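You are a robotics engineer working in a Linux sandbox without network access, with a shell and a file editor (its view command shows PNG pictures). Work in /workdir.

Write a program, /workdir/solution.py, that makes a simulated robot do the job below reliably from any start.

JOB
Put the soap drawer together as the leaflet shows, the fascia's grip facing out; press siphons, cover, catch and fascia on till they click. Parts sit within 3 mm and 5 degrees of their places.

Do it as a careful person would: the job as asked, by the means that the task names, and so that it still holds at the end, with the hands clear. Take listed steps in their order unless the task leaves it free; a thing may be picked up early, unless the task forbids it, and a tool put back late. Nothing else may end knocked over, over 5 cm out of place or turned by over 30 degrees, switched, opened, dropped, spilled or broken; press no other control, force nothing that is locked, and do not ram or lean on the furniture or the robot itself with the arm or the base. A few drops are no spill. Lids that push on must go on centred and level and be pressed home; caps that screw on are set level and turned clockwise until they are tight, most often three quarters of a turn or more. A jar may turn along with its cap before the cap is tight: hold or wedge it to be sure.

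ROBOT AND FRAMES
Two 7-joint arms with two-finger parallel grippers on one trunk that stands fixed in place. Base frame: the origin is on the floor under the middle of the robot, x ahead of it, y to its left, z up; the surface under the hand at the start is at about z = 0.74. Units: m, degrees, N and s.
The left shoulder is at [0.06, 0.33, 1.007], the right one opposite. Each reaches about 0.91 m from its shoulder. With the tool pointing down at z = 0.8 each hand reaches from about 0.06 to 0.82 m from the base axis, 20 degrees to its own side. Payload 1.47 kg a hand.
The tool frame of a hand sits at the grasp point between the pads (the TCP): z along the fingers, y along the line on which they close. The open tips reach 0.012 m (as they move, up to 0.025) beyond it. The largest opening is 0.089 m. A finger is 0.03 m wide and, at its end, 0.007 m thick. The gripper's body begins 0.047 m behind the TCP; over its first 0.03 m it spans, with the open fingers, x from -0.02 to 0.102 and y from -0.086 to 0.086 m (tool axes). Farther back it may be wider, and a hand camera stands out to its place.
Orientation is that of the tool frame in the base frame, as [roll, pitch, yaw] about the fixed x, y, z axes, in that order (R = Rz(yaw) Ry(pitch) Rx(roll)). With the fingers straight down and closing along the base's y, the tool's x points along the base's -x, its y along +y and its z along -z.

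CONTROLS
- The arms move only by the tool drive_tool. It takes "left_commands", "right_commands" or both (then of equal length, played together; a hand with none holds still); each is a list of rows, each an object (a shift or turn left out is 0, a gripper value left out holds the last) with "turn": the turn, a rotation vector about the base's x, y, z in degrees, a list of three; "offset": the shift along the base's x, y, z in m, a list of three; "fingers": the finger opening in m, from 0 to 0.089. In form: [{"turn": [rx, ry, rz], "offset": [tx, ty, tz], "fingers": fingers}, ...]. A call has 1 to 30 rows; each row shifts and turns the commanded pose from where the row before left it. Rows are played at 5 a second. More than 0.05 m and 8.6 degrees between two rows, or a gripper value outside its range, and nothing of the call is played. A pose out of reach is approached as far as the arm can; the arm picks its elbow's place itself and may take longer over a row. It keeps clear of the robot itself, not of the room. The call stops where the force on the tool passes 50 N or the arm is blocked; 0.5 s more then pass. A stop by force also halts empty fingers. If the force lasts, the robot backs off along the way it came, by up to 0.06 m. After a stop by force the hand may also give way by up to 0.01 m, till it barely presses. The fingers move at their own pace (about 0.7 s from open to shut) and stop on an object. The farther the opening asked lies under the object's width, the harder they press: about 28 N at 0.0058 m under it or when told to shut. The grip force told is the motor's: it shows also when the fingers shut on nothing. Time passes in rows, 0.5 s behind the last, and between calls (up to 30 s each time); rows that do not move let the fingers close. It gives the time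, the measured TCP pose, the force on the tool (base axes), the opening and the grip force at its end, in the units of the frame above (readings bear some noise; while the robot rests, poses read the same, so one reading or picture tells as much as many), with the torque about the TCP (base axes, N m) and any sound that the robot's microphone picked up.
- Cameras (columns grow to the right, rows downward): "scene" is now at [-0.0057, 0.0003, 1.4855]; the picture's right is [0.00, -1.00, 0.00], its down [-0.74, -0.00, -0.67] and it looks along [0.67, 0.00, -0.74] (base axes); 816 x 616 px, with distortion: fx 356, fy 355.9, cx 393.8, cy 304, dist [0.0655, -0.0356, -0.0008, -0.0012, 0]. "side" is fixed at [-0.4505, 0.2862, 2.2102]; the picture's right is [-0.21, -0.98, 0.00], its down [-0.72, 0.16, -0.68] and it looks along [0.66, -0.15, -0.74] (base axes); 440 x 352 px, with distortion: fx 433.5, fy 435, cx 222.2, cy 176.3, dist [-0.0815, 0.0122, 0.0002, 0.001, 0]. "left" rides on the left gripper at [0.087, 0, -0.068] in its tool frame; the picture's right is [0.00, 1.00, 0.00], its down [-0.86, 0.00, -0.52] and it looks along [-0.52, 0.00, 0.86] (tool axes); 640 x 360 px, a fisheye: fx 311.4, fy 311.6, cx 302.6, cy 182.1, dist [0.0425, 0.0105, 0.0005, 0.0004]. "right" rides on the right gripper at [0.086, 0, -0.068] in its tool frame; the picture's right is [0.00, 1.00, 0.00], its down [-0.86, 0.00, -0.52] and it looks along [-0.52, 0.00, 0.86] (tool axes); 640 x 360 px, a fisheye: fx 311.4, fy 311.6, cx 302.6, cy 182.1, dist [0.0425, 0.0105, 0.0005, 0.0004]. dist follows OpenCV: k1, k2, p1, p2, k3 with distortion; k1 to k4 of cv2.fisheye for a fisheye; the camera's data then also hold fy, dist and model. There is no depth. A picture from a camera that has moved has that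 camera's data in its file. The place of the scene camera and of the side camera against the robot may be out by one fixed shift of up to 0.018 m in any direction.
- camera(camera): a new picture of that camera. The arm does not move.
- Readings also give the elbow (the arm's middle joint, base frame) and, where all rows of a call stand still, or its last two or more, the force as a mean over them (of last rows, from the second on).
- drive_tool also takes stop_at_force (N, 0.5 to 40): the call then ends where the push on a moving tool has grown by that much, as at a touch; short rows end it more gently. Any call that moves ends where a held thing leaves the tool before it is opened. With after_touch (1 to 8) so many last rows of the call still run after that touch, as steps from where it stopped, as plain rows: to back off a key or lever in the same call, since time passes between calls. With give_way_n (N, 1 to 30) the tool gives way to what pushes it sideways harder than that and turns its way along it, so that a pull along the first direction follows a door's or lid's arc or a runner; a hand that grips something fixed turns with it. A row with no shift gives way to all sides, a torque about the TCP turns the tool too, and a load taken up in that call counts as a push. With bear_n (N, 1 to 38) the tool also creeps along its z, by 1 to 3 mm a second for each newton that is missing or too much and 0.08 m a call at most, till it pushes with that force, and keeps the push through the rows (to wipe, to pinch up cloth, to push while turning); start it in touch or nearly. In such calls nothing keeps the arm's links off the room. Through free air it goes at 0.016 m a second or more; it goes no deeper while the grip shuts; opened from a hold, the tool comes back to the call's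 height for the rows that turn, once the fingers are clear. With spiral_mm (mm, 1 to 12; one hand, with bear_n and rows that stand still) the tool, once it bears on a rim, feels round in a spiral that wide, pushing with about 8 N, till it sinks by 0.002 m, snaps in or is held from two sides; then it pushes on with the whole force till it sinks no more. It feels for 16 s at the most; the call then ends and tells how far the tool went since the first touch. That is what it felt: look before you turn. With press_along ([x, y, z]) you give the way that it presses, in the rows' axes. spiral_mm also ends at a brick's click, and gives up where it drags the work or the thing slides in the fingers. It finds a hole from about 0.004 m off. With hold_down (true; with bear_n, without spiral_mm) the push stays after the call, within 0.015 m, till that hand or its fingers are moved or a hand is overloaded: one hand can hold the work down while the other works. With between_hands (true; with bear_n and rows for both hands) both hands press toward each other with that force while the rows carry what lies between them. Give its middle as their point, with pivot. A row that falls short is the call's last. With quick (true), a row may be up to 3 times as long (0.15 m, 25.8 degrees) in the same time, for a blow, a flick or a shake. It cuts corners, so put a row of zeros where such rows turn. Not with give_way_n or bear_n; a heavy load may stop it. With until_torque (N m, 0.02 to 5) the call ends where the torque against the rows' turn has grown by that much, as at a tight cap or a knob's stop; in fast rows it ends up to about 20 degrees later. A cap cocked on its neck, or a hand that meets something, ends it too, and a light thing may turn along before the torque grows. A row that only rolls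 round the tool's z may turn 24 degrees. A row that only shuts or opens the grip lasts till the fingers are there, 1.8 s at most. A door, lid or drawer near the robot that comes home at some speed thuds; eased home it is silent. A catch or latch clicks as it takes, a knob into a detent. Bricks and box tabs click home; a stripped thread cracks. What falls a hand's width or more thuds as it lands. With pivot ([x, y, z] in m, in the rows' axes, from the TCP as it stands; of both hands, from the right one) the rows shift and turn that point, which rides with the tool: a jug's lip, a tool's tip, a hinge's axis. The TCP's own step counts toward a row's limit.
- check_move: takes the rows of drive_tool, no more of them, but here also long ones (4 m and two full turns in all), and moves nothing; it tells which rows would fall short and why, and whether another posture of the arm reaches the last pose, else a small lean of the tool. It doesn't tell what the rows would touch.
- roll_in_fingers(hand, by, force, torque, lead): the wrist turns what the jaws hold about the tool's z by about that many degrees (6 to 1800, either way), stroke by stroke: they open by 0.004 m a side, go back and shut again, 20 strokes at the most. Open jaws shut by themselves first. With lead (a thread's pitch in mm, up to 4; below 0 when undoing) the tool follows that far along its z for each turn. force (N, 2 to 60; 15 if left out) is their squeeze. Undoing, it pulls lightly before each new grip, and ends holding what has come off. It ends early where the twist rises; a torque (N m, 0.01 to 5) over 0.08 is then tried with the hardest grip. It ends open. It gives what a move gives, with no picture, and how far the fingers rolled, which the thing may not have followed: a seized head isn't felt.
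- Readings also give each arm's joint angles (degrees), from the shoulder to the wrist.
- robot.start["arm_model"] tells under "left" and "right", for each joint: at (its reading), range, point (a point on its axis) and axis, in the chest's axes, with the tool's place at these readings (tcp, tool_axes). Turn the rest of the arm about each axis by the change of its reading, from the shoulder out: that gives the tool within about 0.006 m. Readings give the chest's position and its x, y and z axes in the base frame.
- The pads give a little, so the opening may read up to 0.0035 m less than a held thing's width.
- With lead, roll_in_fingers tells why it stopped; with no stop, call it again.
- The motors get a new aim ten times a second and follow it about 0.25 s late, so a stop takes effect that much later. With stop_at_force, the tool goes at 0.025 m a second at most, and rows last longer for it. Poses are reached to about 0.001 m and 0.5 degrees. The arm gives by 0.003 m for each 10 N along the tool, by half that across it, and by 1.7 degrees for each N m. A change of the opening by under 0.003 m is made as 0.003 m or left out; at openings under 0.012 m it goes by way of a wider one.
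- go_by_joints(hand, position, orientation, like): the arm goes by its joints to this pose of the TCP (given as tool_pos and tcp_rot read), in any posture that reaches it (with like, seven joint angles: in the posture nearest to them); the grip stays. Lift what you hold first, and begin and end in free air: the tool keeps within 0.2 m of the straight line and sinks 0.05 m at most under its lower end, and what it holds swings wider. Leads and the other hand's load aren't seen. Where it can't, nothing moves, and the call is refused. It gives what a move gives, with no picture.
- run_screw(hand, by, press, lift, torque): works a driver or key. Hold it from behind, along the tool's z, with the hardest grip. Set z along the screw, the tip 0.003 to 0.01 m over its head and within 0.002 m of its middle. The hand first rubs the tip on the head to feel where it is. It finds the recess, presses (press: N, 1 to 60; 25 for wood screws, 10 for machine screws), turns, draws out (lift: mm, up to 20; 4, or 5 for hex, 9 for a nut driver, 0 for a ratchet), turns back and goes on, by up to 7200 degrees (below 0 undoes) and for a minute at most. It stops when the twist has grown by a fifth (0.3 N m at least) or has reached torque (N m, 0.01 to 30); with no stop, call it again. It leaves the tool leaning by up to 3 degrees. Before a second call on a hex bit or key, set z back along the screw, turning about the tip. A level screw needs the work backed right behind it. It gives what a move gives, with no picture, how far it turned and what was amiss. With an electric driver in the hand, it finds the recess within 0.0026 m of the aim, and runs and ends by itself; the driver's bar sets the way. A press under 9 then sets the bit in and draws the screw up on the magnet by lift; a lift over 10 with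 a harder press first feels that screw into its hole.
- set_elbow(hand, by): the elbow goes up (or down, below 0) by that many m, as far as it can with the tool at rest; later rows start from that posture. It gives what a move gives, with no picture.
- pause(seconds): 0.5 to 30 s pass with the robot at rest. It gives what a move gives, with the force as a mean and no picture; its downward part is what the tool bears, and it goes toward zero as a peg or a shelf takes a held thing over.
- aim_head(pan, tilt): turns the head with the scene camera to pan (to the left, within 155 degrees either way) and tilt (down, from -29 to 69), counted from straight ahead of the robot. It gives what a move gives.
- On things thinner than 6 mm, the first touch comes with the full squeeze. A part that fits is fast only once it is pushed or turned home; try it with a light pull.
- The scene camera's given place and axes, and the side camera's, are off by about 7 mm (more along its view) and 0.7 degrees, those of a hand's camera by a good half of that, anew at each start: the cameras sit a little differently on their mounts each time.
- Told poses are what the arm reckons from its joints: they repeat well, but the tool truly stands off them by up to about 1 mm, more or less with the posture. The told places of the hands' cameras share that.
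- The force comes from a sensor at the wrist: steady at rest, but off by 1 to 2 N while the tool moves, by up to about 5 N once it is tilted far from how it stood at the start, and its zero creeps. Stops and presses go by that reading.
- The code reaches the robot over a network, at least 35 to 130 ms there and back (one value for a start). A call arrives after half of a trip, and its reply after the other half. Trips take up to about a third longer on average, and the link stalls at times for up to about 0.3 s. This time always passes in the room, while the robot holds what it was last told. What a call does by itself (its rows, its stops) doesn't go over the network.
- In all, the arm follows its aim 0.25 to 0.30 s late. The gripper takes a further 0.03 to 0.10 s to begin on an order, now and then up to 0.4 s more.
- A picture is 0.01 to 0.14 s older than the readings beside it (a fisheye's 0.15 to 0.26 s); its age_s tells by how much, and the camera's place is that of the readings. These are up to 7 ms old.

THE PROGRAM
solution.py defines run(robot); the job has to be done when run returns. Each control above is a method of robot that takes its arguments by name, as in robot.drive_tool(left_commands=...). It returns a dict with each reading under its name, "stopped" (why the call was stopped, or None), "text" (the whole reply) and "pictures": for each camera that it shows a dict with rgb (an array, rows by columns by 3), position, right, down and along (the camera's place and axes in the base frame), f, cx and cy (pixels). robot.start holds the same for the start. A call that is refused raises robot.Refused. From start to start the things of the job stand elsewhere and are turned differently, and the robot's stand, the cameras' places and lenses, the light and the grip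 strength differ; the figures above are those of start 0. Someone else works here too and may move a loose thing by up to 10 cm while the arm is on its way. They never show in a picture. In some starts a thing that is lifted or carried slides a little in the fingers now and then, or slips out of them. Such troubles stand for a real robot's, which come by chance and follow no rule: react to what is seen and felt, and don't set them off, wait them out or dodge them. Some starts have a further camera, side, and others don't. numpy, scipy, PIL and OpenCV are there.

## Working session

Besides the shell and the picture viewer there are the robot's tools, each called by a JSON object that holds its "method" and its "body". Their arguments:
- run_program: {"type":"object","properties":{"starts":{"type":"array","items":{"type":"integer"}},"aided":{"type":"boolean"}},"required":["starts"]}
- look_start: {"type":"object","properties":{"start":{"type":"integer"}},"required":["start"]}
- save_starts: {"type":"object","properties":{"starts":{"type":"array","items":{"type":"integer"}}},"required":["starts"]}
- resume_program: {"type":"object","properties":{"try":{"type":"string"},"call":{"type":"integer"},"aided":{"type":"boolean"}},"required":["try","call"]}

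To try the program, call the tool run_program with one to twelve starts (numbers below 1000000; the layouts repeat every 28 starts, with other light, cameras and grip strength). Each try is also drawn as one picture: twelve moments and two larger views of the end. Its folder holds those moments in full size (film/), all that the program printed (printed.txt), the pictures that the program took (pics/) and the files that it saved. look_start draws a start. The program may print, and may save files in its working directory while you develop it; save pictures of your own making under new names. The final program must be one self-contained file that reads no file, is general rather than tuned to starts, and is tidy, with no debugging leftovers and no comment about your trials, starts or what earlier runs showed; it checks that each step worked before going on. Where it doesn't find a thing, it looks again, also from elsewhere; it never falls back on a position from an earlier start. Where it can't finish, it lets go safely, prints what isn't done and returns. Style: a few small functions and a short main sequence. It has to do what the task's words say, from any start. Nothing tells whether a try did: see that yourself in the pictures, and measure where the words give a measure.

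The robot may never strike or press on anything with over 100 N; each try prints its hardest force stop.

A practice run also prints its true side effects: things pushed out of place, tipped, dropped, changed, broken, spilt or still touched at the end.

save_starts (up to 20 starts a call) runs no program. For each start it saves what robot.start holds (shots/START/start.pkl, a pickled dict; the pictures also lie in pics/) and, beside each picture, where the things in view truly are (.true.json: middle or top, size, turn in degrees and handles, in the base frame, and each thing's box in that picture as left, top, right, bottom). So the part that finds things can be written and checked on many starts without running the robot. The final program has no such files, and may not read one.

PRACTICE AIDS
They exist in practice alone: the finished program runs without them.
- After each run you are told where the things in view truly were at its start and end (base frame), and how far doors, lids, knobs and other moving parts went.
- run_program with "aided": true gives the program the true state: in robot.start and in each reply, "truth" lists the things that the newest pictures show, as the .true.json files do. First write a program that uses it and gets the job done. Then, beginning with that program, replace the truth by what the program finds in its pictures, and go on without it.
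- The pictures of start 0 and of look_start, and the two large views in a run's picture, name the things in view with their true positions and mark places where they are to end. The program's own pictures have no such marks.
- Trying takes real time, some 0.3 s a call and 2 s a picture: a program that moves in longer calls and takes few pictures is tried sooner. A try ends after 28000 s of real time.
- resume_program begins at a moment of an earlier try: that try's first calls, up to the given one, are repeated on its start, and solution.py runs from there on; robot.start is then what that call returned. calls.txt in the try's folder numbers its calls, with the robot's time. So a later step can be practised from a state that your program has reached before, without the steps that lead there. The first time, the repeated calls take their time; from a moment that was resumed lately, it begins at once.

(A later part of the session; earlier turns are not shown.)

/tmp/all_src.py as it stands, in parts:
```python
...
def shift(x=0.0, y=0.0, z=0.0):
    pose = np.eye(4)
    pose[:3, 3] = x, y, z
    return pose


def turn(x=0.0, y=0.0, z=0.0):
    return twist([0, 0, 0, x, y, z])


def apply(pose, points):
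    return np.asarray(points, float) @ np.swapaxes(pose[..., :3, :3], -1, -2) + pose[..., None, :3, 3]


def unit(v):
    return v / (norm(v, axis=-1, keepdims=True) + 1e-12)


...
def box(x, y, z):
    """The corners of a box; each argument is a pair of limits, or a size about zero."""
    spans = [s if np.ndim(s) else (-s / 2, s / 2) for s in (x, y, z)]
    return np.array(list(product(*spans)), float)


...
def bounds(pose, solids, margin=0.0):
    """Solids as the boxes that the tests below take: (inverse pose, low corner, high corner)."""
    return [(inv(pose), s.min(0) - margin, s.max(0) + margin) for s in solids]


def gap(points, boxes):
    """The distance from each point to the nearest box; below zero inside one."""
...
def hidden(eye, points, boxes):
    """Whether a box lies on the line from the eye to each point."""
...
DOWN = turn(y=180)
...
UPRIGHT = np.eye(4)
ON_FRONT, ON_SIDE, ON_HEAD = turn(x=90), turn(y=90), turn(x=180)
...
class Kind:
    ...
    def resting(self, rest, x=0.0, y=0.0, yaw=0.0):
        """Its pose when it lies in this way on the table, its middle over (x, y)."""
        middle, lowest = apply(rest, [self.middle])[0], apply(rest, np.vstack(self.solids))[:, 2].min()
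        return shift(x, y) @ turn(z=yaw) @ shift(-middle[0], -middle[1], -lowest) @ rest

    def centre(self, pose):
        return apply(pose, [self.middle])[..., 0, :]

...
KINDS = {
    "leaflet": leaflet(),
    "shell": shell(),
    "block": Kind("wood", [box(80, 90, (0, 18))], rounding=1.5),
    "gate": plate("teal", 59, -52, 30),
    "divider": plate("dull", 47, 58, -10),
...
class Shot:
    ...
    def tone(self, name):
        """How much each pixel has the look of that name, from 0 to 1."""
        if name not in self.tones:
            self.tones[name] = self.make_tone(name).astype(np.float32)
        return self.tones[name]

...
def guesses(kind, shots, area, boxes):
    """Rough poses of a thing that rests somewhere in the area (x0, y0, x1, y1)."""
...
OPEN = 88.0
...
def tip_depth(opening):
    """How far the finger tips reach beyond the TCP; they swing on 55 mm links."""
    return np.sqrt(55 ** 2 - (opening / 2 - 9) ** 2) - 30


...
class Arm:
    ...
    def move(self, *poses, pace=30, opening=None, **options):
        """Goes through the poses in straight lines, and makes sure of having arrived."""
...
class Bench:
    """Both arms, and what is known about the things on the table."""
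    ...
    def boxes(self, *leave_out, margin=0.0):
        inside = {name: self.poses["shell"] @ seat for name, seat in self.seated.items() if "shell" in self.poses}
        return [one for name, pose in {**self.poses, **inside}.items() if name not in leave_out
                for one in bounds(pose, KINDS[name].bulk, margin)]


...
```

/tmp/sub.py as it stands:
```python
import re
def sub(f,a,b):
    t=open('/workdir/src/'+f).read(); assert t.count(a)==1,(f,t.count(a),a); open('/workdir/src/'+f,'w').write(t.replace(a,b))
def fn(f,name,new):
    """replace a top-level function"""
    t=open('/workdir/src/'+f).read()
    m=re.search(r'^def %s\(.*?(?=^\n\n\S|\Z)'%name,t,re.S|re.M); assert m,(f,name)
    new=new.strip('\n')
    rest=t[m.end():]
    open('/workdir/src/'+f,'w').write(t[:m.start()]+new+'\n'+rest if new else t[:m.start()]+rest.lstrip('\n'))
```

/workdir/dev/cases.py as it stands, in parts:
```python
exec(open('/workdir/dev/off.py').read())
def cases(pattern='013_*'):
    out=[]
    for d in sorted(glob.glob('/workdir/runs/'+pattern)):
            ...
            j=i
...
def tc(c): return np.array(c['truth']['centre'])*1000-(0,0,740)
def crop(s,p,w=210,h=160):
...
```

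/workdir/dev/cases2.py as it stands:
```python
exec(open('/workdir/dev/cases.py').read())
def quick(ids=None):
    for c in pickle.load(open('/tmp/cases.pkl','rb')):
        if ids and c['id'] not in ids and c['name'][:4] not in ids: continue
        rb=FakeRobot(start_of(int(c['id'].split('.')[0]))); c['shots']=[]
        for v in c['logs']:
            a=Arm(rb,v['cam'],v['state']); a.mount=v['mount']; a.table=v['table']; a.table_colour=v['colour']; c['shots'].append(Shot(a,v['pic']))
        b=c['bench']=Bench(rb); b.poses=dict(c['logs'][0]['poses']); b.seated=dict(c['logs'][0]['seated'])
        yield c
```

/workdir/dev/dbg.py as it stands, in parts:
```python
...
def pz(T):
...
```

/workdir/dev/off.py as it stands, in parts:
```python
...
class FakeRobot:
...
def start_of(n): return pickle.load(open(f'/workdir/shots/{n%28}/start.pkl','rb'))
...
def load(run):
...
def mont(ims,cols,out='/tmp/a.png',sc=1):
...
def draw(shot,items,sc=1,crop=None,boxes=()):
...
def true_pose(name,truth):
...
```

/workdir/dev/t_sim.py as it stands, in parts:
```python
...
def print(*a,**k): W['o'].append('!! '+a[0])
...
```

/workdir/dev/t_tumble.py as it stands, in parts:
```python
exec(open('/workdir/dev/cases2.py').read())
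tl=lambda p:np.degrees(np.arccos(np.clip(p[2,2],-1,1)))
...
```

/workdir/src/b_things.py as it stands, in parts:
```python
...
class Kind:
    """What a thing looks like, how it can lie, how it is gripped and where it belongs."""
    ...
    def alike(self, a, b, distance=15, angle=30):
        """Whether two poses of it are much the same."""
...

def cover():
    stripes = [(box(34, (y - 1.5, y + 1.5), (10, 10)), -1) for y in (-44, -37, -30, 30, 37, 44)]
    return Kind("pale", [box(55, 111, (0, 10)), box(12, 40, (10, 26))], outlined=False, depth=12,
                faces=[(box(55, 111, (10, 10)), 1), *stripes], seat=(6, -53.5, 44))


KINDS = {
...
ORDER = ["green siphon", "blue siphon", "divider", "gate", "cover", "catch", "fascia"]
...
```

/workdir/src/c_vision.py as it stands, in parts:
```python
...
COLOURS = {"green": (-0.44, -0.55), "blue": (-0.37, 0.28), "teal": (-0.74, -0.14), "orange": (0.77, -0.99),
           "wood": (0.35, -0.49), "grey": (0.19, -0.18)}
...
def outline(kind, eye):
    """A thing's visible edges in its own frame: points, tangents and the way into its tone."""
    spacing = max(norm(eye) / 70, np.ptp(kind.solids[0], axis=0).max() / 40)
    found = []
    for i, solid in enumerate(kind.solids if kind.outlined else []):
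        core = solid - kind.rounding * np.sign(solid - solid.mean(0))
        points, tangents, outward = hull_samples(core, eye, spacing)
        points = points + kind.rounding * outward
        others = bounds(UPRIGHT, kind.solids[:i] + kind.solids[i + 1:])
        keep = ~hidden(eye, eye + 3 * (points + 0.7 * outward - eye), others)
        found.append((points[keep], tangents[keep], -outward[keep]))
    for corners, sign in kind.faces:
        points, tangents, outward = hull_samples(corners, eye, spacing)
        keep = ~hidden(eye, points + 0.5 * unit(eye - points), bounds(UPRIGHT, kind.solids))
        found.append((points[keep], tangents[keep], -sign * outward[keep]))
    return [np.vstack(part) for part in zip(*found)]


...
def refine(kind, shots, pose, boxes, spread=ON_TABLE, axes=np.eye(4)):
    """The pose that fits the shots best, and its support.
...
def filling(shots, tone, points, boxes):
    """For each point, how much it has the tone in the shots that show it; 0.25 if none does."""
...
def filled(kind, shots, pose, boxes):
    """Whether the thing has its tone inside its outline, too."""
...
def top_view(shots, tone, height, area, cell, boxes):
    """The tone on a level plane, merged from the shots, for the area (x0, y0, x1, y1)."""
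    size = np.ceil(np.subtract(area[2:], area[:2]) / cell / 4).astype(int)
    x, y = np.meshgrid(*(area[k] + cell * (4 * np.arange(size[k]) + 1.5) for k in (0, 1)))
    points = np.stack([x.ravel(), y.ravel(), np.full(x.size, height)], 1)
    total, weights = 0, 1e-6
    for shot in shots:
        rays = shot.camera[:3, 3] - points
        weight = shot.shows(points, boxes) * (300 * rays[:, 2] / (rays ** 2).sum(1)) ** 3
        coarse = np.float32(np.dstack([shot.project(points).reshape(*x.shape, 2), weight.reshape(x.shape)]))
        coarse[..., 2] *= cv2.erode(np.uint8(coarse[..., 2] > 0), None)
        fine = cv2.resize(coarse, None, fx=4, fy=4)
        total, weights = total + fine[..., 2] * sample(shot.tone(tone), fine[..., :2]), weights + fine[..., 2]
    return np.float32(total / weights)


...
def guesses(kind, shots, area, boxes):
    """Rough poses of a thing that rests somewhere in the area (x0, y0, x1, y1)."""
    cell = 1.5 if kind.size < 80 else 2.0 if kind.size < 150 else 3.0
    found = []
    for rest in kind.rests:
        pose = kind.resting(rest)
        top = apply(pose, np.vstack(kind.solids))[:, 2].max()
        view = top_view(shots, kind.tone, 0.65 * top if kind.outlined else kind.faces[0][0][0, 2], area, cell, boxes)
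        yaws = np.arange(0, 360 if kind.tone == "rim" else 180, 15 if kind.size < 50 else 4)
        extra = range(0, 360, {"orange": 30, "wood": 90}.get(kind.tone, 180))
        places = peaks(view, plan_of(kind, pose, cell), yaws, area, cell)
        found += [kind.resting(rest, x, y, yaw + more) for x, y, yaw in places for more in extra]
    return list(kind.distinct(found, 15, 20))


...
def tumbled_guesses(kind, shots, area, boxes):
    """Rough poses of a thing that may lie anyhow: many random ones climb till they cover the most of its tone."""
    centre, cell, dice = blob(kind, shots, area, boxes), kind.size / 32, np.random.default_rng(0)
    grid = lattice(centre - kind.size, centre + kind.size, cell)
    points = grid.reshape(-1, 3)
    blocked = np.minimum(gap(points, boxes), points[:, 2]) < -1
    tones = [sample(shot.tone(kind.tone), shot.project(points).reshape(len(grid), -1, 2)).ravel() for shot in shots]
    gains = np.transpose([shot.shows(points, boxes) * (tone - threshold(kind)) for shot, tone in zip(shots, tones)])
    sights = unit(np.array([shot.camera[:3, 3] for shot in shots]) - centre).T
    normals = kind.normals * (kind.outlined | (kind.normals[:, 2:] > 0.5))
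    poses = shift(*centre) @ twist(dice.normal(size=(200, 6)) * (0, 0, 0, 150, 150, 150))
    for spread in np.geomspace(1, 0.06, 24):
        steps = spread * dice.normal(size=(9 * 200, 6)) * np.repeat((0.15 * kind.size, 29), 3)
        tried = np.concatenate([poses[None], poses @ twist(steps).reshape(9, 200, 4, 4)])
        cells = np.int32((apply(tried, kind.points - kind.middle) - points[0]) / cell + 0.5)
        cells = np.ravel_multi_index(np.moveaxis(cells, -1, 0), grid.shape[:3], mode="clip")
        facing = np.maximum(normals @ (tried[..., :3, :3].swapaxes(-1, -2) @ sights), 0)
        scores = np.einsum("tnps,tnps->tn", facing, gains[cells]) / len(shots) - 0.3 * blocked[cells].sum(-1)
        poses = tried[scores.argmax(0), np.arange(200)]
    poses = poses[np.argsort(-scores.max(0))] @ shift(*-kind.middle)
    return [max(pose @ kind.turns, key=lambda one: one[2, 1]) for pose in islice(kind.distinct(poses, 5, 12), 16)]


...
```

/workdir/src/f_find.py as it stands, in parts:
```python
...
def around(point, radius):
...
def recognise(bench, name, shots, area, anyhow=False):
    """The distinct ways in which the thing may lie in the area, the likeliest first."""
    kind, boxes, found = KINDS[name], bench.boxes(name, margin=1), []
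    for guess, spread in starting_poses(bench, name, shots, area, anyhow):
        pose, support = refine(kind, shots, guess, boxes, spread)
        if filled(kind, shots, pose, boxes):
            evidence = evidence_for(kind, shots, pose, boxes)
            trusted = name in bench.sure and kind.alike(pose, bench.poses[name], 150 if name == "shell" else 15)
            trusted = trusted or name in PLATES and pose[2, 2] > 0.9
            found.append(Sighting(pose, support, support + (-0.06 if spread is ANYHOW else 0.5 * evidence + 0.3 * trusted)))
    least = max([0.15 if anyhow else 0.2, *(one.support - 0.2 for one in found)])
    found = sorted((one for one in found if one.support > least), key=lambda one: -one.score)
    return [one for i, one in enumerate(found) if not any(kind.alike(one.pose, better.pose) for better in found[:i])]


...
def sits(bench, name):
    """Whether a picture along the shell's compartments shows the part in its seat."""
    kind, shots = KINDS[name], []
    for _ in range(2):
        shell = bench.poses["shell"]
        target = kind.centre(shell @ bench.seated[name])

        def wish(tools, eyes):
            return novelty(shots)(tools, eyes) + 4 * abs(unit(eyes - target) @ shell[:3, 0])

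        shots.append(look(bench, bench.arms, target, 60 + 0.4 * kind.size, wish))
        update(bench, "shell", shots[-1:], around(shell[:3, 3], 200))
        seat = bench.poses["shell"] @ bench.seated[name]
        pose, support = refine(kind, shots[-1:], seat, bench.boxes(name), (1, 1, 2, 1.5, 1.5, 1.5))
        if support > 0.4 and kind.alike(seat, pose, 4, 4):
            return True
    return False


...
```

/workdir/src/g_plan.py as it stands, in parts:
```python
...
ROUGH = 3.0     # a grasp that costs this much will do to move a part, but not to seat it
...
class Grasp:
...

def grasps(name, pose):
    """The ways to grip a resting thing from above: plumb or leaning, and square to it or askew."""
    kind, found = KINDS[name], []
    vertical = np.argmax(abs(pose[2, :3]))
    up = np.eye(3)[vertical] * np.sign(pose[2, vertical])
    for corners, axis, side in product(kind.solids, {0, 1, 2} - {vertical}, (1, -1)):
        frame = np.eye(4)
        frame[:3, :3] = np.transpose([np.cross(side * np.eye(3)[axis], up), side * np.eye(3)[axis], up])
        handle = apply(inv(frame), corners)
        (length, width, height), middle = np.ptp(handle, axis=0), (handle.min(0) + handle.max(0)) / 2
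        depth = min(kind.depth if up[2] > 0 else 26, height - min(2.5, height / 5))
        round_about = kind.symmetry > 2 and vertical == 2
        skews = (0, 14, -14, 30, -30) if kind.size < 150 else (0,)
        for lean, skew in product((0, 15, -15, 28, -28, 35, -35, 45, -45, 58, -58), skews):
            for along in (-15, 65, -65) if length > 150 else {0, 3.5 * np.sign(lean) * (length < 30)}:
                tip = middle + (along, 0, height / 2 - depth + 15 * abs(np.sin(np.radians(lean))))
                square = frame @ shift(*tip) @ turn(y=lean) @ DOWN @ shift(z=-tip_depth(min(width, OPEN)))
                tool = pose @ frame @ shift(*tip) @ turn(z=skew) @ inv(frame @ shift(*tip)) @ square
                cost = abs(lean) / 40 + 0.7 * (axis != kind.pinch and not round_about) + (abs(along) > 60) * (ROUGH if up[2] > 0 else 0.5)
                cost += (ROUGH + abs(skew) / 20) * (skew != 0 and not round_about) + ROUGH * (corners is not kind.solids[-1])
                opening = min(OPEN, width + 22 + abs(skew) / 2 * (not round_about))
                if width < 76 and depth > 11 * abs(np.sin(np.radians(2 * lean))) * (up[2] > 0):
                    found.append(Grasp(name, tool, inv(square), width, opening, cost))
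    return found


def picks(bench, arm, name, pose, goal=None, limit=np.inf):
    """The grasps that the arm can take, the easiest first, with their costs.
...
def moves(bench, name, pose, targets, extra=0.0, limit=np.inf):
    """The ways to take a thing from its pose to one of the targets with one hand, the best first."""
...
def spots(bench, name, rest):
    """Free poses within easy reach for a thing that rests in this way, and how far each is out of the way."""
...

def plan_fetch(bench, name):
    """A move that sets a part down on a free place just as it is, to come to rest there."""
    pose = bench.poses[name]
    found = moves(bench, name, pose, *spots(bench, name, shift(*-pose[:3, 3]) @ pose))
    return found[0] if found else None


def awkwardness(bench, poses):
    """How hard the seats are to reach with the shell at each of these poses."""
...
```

View /tmp/a.png

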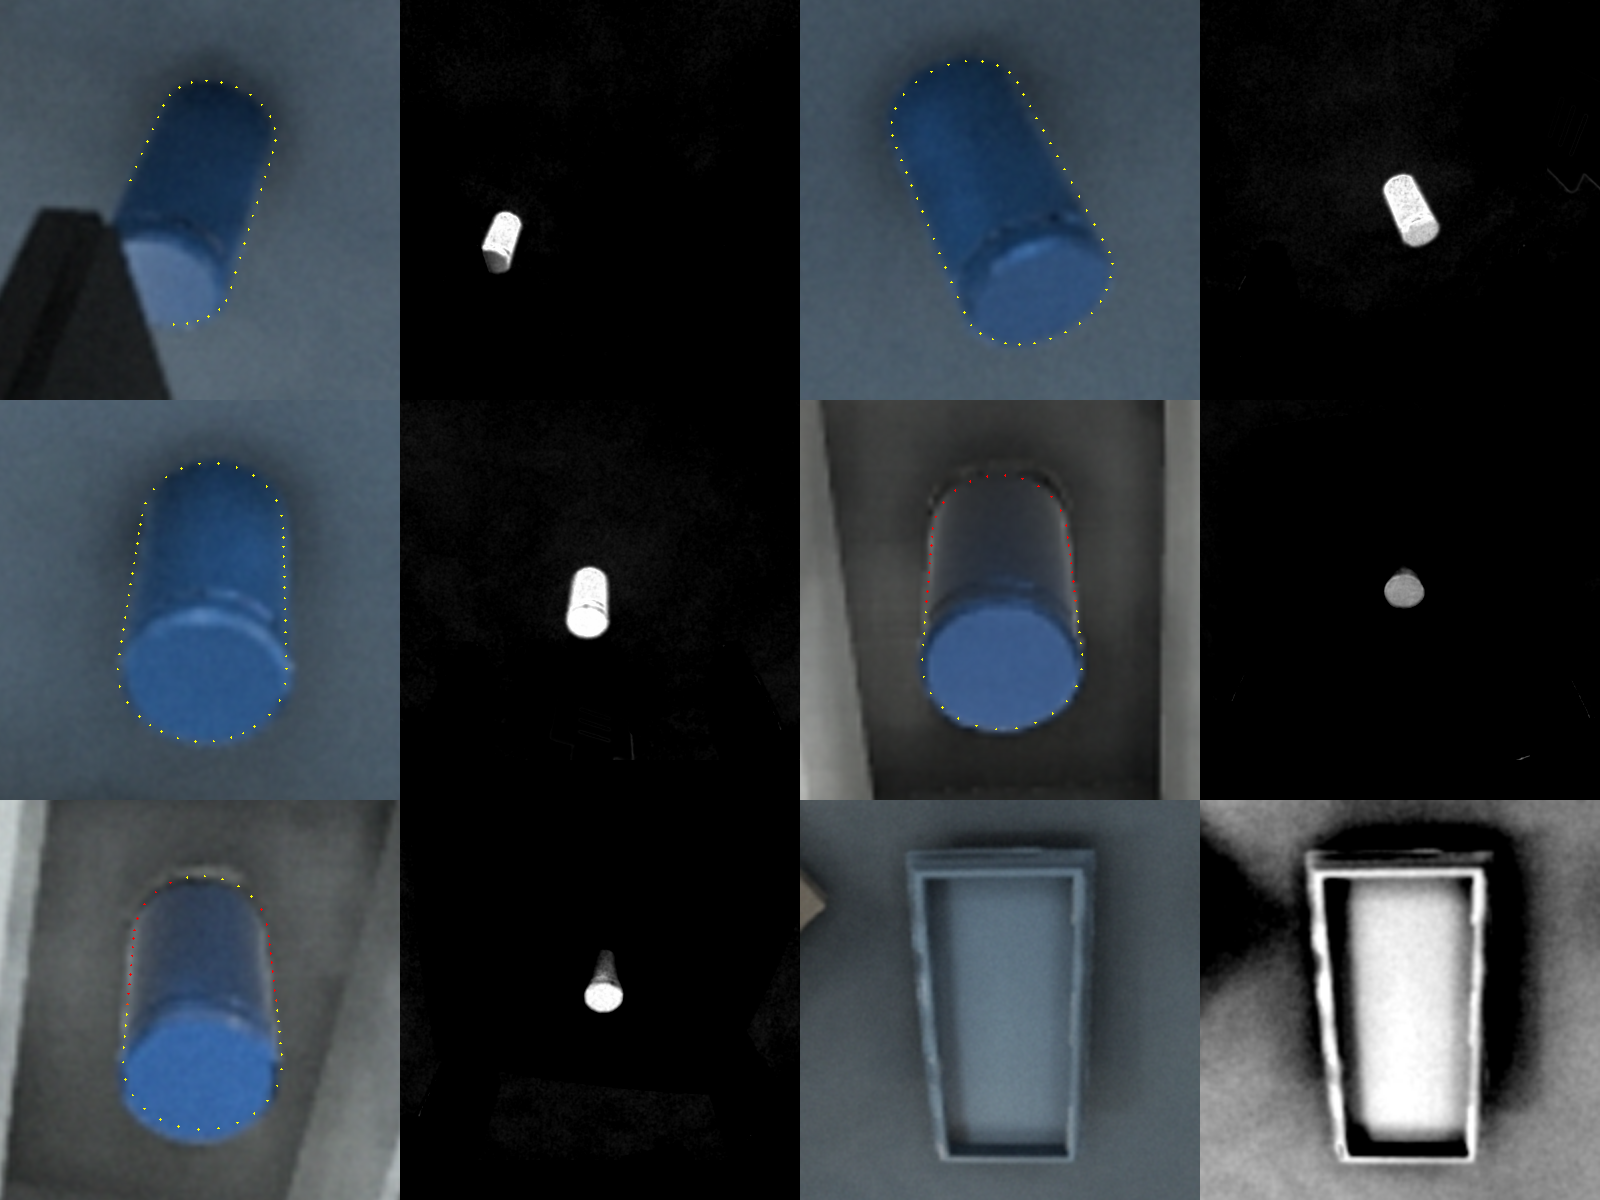

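```bash
cd /workdir/dev; ls; cat > /tmp/e2.py <<'EOF'
exec(open('/tmp/sub.py').read())
sub('c_vision.py','''        keep = ~hidden(eye, points + 0.5 * unit(eye - points), bounds(UPRIGHT, kind.solids))
''','''        keep = ~hidden(eye, points + 0.5 * unit(eye - points), bounds(UPRIGHT, kind.solids))
        keep &= ((eye - corners[0]) * (corners[0] - kind.solids[0].mean(0)))[np.ptp(corners, axis=0).argmin()] > 0
''')
sub('c_vision.py','''        view = top_view(shots, kind.tone, 0.65 * top if kind.outlined else kind.faces[0][0][0, 2], area, cell, boxes)
''','''        heights = (0.25 * top, 0.85 * top) if kind.outlined else [apply(pose, kind.faces[0][0])[:, 2].mean()]
        view = np.min([top_view(shots, kind.tone, height, area, cell, boxes) for height in heights], 0)
''')
sub('c_vision.py','(kind.normals[:, 2:] > 0.5)','(abs(kind.normals[:, 2:]) > 0.5)')
EOF
python3 /tmp/e2.py
cat > /tmp/v.py <<'EOF'
exec(open('/workdir/dev/cases2.py').read())
S=load('014_start84'); k0=KINDS['cover']
def make(w,l,t,z=0):
    rim=[(box((s*w/2-t*(s>0),s*w/2+t*(s<0)),l,(z,z)),1) for s in(-1,1)]+[(box(w,(s*l/2-t*(s>0),s*l/2+t*(s<0)),(z,z)),1) for s in(-1,1)]
    return replace(k0,faces=k0.faces+rim)
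shots=[S[i] for i in (38,39,40)]
p=k0.resting(ON_HEAD,647,-85,144)
for w,l,t in product((46,48,50),(101,103,105),(2,)):
    k=make(w,l,t); q,s=refine(k,shots,p,[],(3,3,1,3,3,5)); print(w,l,t,'%.2f'%s,k.centre(q),pz(q),[round(refine(k,[x],q,[],(1,1,.3,.3,.3,1))[1],2) for x in shots])
EOF
python3 - < /tmp/v.py
```

```text
b_hold.py
b_rec.py
b_rec2.py
b_survey.py
build.sh
cases.py
cases2.py
dbg.py
e1.py
e2.py
fit0.py
geo.py
kin.py
m9.py
mont.py
off.py
p_data.py
t_det.py
t_plan.py
t_rim.py
t_sim.py
t_tumble.py
tumble2.py
xlib.py
46 101 2 0.60 [646.41 -84.11  15.61] (646.9 -82.9 28.5 | -174.7 1.4 144.0) [np.float64(0.77), np.float64(0.47), np.float64(0.69)]
46 103 2 0.60 [645.98 -84.72  14.51] (646.2 -83.8 27.5 | -176.1 1.6 144.0) [np.float64(0.79), np.float64(0.49), np.float64(0.64)]
46 105 2 0.58 [645.71 -85.47  13.57] (645.7 -84.7 26.6 | -177.3 1.9 144.1) [np.float64(0.78), np.float64(0.5), np.float64(0.57)]
48 101 2 0.53 [645.77 -83.74  15.22] (646.6 -82.9 28.2 | -174.6 -0.7 143.2) [np.float64(0.7), np.float64(0.46), np.float64(0.6)]
48 103 2 0.58 [645.62 -84.53  14.3 ] (646.2 -83.8 27.3 | -175.9 0.1 143.3) [np.float64(0.65), np.float64(0.52), np.float64(0.63)]
48 105 2 0.59 [645.33 -85.22  13.38] (645.7 -84.7 26.4 | -177.3 0.1 143.4) [np.float64(0.63), np.float64(0.5), np.float64(0.67)]
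50 101 2 0.45 [645.69 -83.02  13.19] (645.9 -82.4 26.2 | -177.3 0.7 144.2) [np.float64(0.71), np.float64(0.39), np.float64(0.44)]
50 103 2 0.49 [644.76 -83.85  14.25] (645.2 -83.1 27.2 | -176.1 0.6 143.9) [np.float64(0.71), np.float64(0.41), np.float64(0.49)]
50 105 2 0.52 [644.55 -84.65  13.21] (644.7 -84.0 26.2 | -177.4 1.3 144.0) [np.float64(0.71), np.float64(0.39), np.float64(0.54)]
```

```bash
cd /workdir/dev; cat > /tmp/v.py <<'EOF'
exec(open('/workdir/dev/cases2.py').read())
S=load('014_start84'); k0=KINDS['cover']
def make(w,l,t,z=0):
    rim=[(box((s*w/2-t*(s>0),s*w/2+t*(s<0)),l,(z,z)),1) for s in(-1,1)]+[(box(w,(s*l/2-t*(s>0),s*l/2+t*(s<0)),(z,z)),1) for s in(-1,1)]
    return replace(k0,faces=k0.faces+rim)
shots=[S[i] for i in (38,39,40)]
p=k0.resting(ON_HEAD,647,-85,144); best=[]
for w,l,t in product((46,47,48,49),(103,104,105,106),(1.5,2,2.5,3)):
    k=make(w,l,t); q,s=refine(k,shots,p,[],(3,3,1,3,3,5)); best.append((round(s,2),w,l,t))
best.sort(reverse=True); print(best[:8])
k=make(*best[0][1:]); q,s=refine(k,shots,p,[],(3,3,1,3,3,5)); print(pz(q))
ims=[draw(x,[(k,q)],3,(520,520)) for x in shots]
for c in quick(['68.73','62.62']):
    print(c['truth']['centre'],c['truth']['yaw'],c['truth']['tilt']); ims.append(cv2.resize(crop(c['shots'][0],tc(c),173,173),None,fx=3,fy=3,interpolation=cv2.INTER_CUBIC))
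mont(ims,3)
EOF
python3 - < /tmp/v.py; cat b_rec2.py | head -40
```

```text
[(np.float64(0.69), 47, 104, 2), (np.float64(0.68), 47, 103, 2), (np.float64(0.67), 47, 105, 2), (np.float64(0.67), 46, 103, 1.5), (np.float64(0.66), 47, 106, 2), (np.float64(0.66), 47, 104, 1.5), (np.float64(0.66), 47, 103, 1.5), (np.float64(0.66), 46, 104, 1.5)]
(646.0 -84.3 26.9 | -176.6 1.0 143.7)
[0.406, 0.068, 0.764] 85.0 128
[0.489, -0.043, 0.757] 95.0 180
import sys; sys.argv=['x']
import b_rec, off
from b_rec import *
C=list(cases(['catch','green siphon','blue siphon'],('010_start17','010_start3','010_start11')))
def go(**kw):
    for a,v in kw.items(): setattr(off,a,v)
    for c in C: c[2].tones={}
    R={}
    for (run,i,s,name,T,b) in C[::2]:
        k=KINDS[name]
        nx=[c for c in C if c[0]==run and c[3]==name and c[1]>i and k.alike(T,c[4],1.5,2)]
        if not nx: continue
        f=recognise(b,name,[s,nx[0][2]],around(k.centre(T),130))
        good=[o for o in f if same_shape(k,o.pose,T)]; bad=[o for o in f if not same_shape(k,o.pose,T)]
        g=max(good,key=lambda o:o.support,default=None); w=max(bad,key=lambda o:o.support,default=None)
        R.setdefault(name,[]).append((g.support if g else 0,w.support if w else 0))
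    print({a:v for a,v in kw.items() if a!='SAT'},kw.get('SAT',off.SAT)('orange'),*['%s s%.2f m%.2f %s'%(n[:5],np.mean(v,0)[0],np.mean(np.subtract(*np.transpose(v))),np.sort(np.subtract(*np.transpose(v)))[:4]) for n,v in R.items()],flush=True)
```

View /tmp/a.png

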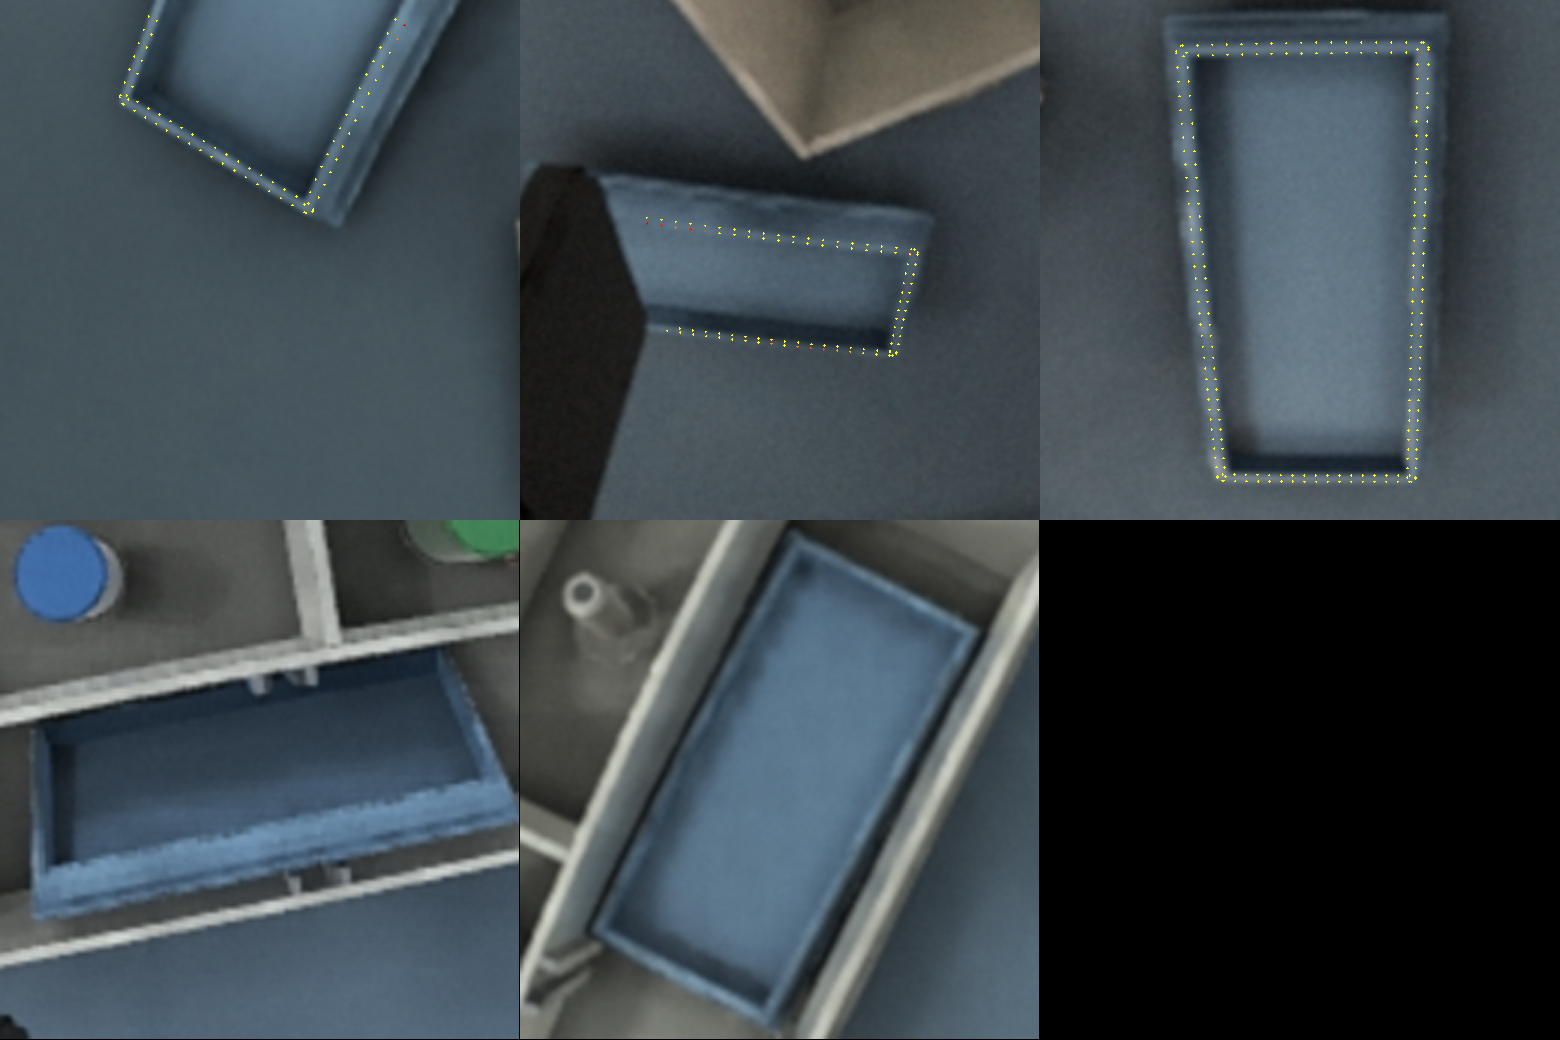

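```bash
cd /workdir/dev; cat > /tmp/e3.py <<'EOF'
exec(open('/tmp/sub.py').read())
fn('b_things.py','cover','''def cover():
    stripes = [(box(34, (y - 1.5, y + 1.5), (10, 10)), -1) for y in (-44, -37, -30, 30, 37, 44)]
    skirt = [(wall * (side, side, 1), 1) for side in (-1, 1)
             for wall in (box((21.5, 23.5), 104, (0, 0)), box(47, (50, 52), (0, 0)))]
    return Kind("pale", [box(55, 111, (0, 10)), box(12, 40, (10, 26))], [UPRIGHT, ON_HEAD, turn(y=143)], outlined=False,
                faces=[(box(55, 111, (10, 10)), 1), *stripes, *skirt], depth=12, seat=(6, -53.5, 44))''')
fn('g_plan.py','grasps','''def grasps(name, pose):
    """The ways to grip a resting thing from above: plumb or leaning, and square to it or askew."""
    kind, found = KINDS[name], []
    directions = np.vstack([np.eye(3), -np.eye(3)])
    for corners, up, across in product(kind.solids, directions[directions @ pose[2, :3] > 0.55], directions):
        frame = np.eye(4)
        frame[:3, :3] = np.transpose([np.cross(across, up), across, up])
        if across @ up:
            continue
        handle = apply(inv(frame), corners)
        (length, width, height), middle = np.ptp(handle, axis=0), (handle.min(0) + handle.max(0)) / 2
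        clearance = handle[:, 2].max() - (np.vstack(kind.solids) @ up).min()
        depth = min(kind.depth if up[2] > 0 else 20, clearance - min(2.5, clearance / 5))
        round_about = kind.symmetry > 2 and up[2] != 0
        skews = (0, 14, -14, 30, -30) if kind.size < 150 else (0,)
        for lean, skew in product((0, 15, -15, 28, -28, 35, -35, 45, -45, 58, -58), skews):
            for along in (-15, 65, -65) if length > 150 else {0, 3.5 * np.sign(lean) * (length < 30)}:
                tip = middle + (along, 0, height / 2 - depth + 15 * abs(np.sin(np.radians(lean))))
                square = frame @ shift(*tip) @ turn(y=lean) @ DOWN @ shift(z=-tip_depth(min(width, OPEN)))
                tool = pose @ frame @ shift(*tip) @ turn(z=skew) @ inv(frame @ shift(*tip)) @ square
                cost = abs(lean) / 40 + 0.7 * (not across[kind.pinch] and not round_about)
                cost += (abs(along) > 60) * (ROUGH if up[2] > 0 else 0.5) + ROUGH * (corners is not kind.solids[-1])
                cost += (ROUGH + abs(skew) / 20) * (skew != 0 and not round_about)
                opening = min(OPEN, width + 22 + abs(skew) / 2 * (not round_about))
                if width < 76 and depth > 11 * abs(np.sin(np.radians(2 * lean))) * (up[2] > 0):
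                    found.append(Grasp(name, tool, inv(square), width, opening, cost))
    return found''')
fn('g_plan.py','plan_fetch','''def plan_fetch(bench, name):
    """A move that leaves a part on a free place to come to rest: as it is, or the cover ready to drop on its feet."""
    pose = bench.poses[name]
    aslant = [turn(x=55), turn(x=-55), turn(y=40), turn(y=-40)] if name == "cover" else []
    for rests in (aslant, [shift(*-pose[:3, 3]) @ pose]):
        if found := [move for rest in rests for move in moves(bench, name, pose, *spots(bench, name, rest))]:
            return min(found, key=lambda move: move.cost)
    return None''')
sub('f_find.py','''        if filled(kind, shots, pose, boxes):
''','''        if not kind.seat or possible(kind, shots, pose, boxes):
''')
fn('c_vision.py','filled','''def possible(kind, shots, pose, boxes):
    """Whether a part at this pose has its tone inside its outline, too, and is not sunk in something else."""
    inside = apply(pose, kind.points - 1.5 * kind.normals)
    sunk = np.mean(np.minimum(gap(inside, boxes), inside[:, 2]) < -2)
    return sunk < 0.35 and np.percentile(filling(shots, kind.tone, inside, boxes), 75) > (0.14 if kind.tone in COLOURS else 0.3)''')
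sub('f_find.py','if support > 0.4 and kind.alike(seat, pose, 4, 4):','if support > (0.25 if "siphon" in name else 0.4) and kind.alike(seat, pose, 4, 4):')
EOF
python3 /tmp/e3.py
cat > t_reg.py <<'EOF'
"""recognition from single close shots without a known pose, against the truth"""
exec(open('/workdir/dev/off.py').read())
R={}
for d in sorted(glob.glob('/workdir/runs/012_*'))[int(sys.argv[1])::2]:
    S=load(d); n=int(d.split('start')[1])
    for i,s in enumerate(S):
        if s.tag not in('locate',): continue
        for name in ORDER:
            k=KINDS[name]; T=true_pose(name,s.log['truth'])
            if T is None or name in s.log['seated'] or name not in s.log['poses']: continue
            c=k.centre(T); tl=apply(inv(s.tool),[c])[0]
            if norm(tl[:2])>25: continue
            b=Bench(FakeRobot(start_of(n))); b.poses=dict(s.log['poses']); b.seated=dict(s.log['seated']); b.poses.pop(name)
            f=recognise(b,name,[s],around(c+np.random.default_rng(i).normal(0,20,3),120+k.size/2))
            f=[o for o in f if o.score>f[0].score-0.18]
            ok=[norm(k.centre(o.pose)-c)<3.5 and abs(abs(o.pose[2,2])-abs(T[2,2]))<0.2 for o in f]
            R.setdefault(name,[]).append('-' if not f else 'Y' if ok[0] else 'y' if any(ok) else 'N')
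            if not f or not ok[0]: print(n,i,name,[(round(o.support,2),round(o.score,2),round(o.pose[2,2]),round(norm(k.centre(o.pose)-c))) for o in f[:3]],flush=True)
print({k:''.join(v) for k,v in R.items()})
EOF
(python3 - 0 < t_reg.py > /tmp/s1.txt 2>&1 & python3 - 1 < t_reg.py > /tmp/s2.txt 2>&1; wait); cat /tmp/s1.txt /tmp/s2.txt | sed 's/np.float64//g'
```

```text
56 58 fascia [((0.74), (0.74), 1, 11), ((0.74), (0.74), 1, 11)]
58 14 green siphon [((0.86), (0.86), 0, 4)]
58 38 gate []
58 56 gate []
65 32 gate [((0.25), (0.55), 1, 6)]
65 54 fascia [((0.73), (0.73), 1, 14), ((0.73), (0.73), 1, 14)]
{'green siphon': 'YYNYYYYYYYYYYY', 'blue siphon': 'YYYYYYYYYYYYYYY', 'divider': 'YYYYYY', 'gate': 'Y--YNYYYYY', 'cover': 'YYYYYY', 'catch': 'YYYYYYYYYYYYY', 'fascia': 'YYNYYYYNYYYY'}
60 55 catch [((0.67), (0.67), 0, 1), ((0.66), (0.66), 0, 1), ((0.62), (0.62), 1, 1)]
60 63 fascia [((0.63), (0.63), 1, 12), ((0.63), (0.63), 1, 12)]
63 33 gate [((0.24), (0.54), 1, 5)]
63 54 fascia [((0.62), (0.62), 1, 11), ((0.62), (0.62), 1, 11)]
67 29 gate [((0.26), (0.56), 1, 4)]
67 50 fascia [((0.61), (0.61), 1, 14), ((0.61), (0.61), 1, 14)]
73 34 gate [((0.26), (0.56), 1, 5)]
{'green siphon': 'YYYYYYYYYYYYYY', 'blue siphon': 'YYYYYYYYYYYYYYYY', 'divider': 'YYYYYY', 'gate': 'YYYYYNYNYYNYY', 'cover': 'YYYYYYYYYYY', 'catch': 'YYYYYYYyYYYYYYYY', 'fascia': 'YYYNYYNYNYYYYYYY'}
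```

```bash
cd /workdir/dev; cat > /tmp/v.py <<'EOF'
exec(open('/workdir/dev/off.py').read())
ims=[]; name='fascia'; k=KINDS[name]
for n,i in ((56,58),(60,63),(67,50)):
    S=load('012_start%d'%n); s=S[i]; T=true_pose(name,s.log['truth']); c=k.centre(T)
    b=Bench(FakeRobot(start_of(n))); b.poses=dict(s.log['poses']); b.seated=dict(s.log['seated']); b.poses.pop(name); boxes=b.boxes(name,margin=1)
    print(n,c,refine(k,[s],T,boxes)[1])
    for g in guesses(k,[s],around(c,215),boxes):
        p,sup=refine(k,[s],g,boxes); print('   ',k.centre(g)-c,'->',k.centre(p)-c,'up%.0f'%p[2,2],'s%.2f'%sup,possible(k,[s],p,boxes))
        if g[2,2]>0.9: G=g,p
    ims+=[draw(s,[(k,G[0])]),draw(s,[(k,G[1])]),s.tone('white')*255]
mont(ims,3,sc=0.8)
EOF
python3 - < /tmp/v.py
```

```text
56 [ 440. -180.   36.] 0.9351672372011268
    [-14.    -2.   -23.13] -> [-13.38  -0.91 -23.13] up0 s0.04 True
    [-14.    -2.   -23.13] -> [-13.82  -0.85 -23.13] up0 s0.05 True
    [-8. -2.  0.] -> [-0.87  1.97  0.  ] up1 s0.93 True
    [-8. -2.  0.] -> [-0.87  1.97  0.  ] up1 s0.93 True
    [-14.   1. -25.] -> [-12.74  -0.09 -25.  ] up0 s0.04 True
    [-14.   1. -25.] -> [-12.74  -0.09 -25.  ] up0 s0.04 True
60 [349. 119.  36.] 0.9331950556010885
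    [  5.    16.   -23.13] -> [  7.23  14.42 -23.13] up0 s0.04 True
    [  5.    16.   -23.13] -> [  6.81  15.83 -23.13] up0 s0.03 True
    [2. 7. 0.] -> [-1.79  0.75  0.  ] up1 s0.93 True
    [ 2.  7. -0.] -> [-1.79  0.75  0.  ] up1 s0.93 True
    [  5.  16. -25.] -> [  6.82  16.17 -25.  ] up0 s0.05 True
    [  5.  16. -25.] -> [  6.82  16.17 -25.  ] up0 s0.05 True
67 [ 562. -329.   36.] 0.9198605898190808
    [-29.   -14.   -23.13] -> [-32.88 -14.42 -23.13] up0 s0.05 True
    [-29.   -14.   -23.13] -> [-34.97 -16.76 -23.13] up0 s0.05 True
    [-17.  -8.   0.] -> [-14.84  -6.19   0.  ] up1 s0.62 True
    [-17.  -8.   0.] -> [-14.84  -6.19   0.  ] up1 s0.62 True
    [-26. -11. -25.] -> [-26.61 -12.28 -25.  ] up0 s0.04 True
    [-26. -11. -25.] -> [-26.61 -12.28 -25.  ] up0 s0.04 True
```

View /tmp/a.png

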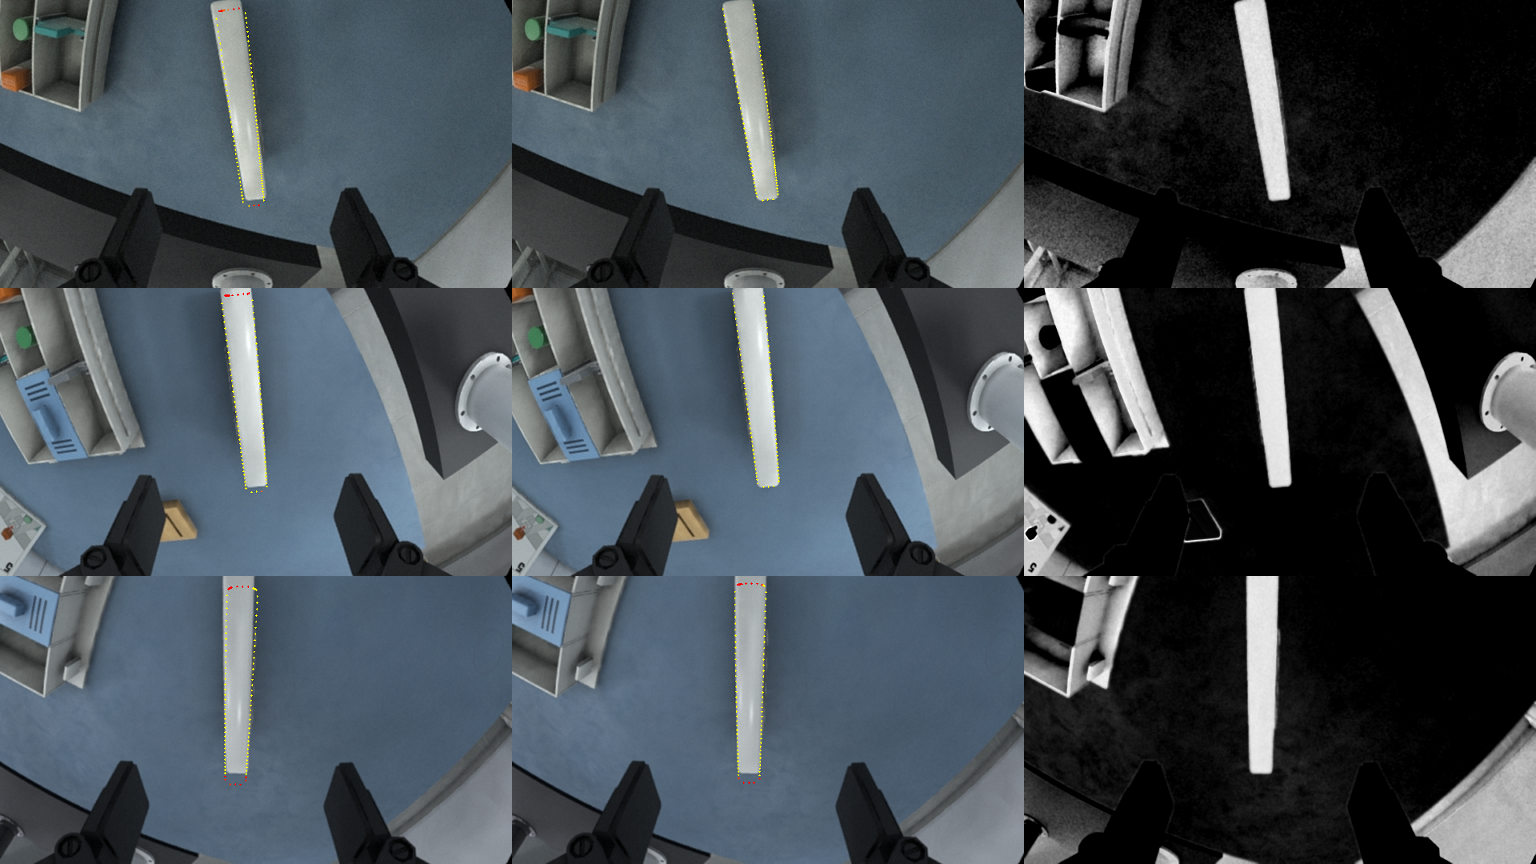

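```bash
cd /workdir/dev; cat > /tmp/e4.py <<'EOF'
exec(open('/tmp/sub.py').read())
sub('c_vision.py','total, weights = 0, 1e-6','total, weights = 0.25e-6, 1e-6')
sub('c_vision.py','''"""The tone on a level plane, merged from the shots, for the area (x0, y0, x1, y1)."""''','''"""The tone on a level plane in the area (x0, y0, x1, y1), merged from the shots; 0.25 where none shows it."""''')
EOF
python3 /tmp/e4.py; (python3 - 0 < t_reg.py > /tmp/s1.txt 2>&1 & python3 - 1 < t_reg.py > /tmp/s2.txt 2>&1; wait); cat /tmp/s1.txt /tmp/s2.txt | sed 's/np.float64//g' | grep -v " gate "; cat b_survey.py | head -30
```

```text
56 58 fascia [((0.74), (0.74), 1, 11), ((0.74), (0.74), 1, 11)]
58 14 green siphon [((0.86), (0.86), 0, 4)]
{'green siphon': 'YYNYYYYYYYYYYY', 'blue siphon': 'YYYYYYYYYYYYYYY', 'divider': 'YYYYYY', 'gate': 'Y--YNYYYYY', 'cover': 'YYYYYY', 'catch': 'YYYYYYYYYYYYY', 'fascia': 'YYNYYYYYYYYY'}
60 55 catch [((0.67), (0.67), 0, 1), ((0.66), (0.66), 0, 1), ((0.62), (0.62), 1, 1)]
60 63 fascia [((0.63), (0.63), 1, 12), ((0.63), (0.63), 1, 12)]
63 54 fascia [((0.62), (0.62), 1, 11), ((0.62), (0.62), 1, 11)]
67 50 fascia [((0.61), (0.61), 1, 14), ((0.61), (0.61), 1, 14)]
{'green siphon': 'YYYYYYYYYYYYYY', 'blue siphon': 'YYYYYYYYYYYYYYYY', 'divider': 'YYYYYY', 'gate': 'YYYYYNYNYYNYY', 'cover': 'YYYYYYYYYYY', 'catch': 'YYYYYYYyYYYYYYYY', 'fascia': 'YYYNYYNYNYYYYYYY'}
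from off import *
np.set_printoptions(precision=0,suppress=True)
for run in eval(sys.argv[1]):
    S=[s for s in load(run)][:4]; n=int(run.split('start')[1]); T=truth_of(n)
    b=Bench(FakeRobot(start_of(n))); t=time.time(); out=[]
    for name in KINDS:
        f=update(b,name,S,AREA); tr=T.get(TN.get(name))
        if not f: out.append(name[:4]+' NONE'); continue
        c=KINDS[name].centre(f[0].pose@(shift(0,-12) if name=='shell' else UPRIGHT))
        out.append('%s %.2f%s %s'%(name[:4],f[0].support,'+%d'%(len(f)-1) if len(f)>1 else '','%.0f'%norm(c[:2]-np.array(tr['centre'][:2])*1000) if tr else c[:2]))
    print(run[4:],*out,'%.0fs'%(time.time()-t),sep=' | ')
```

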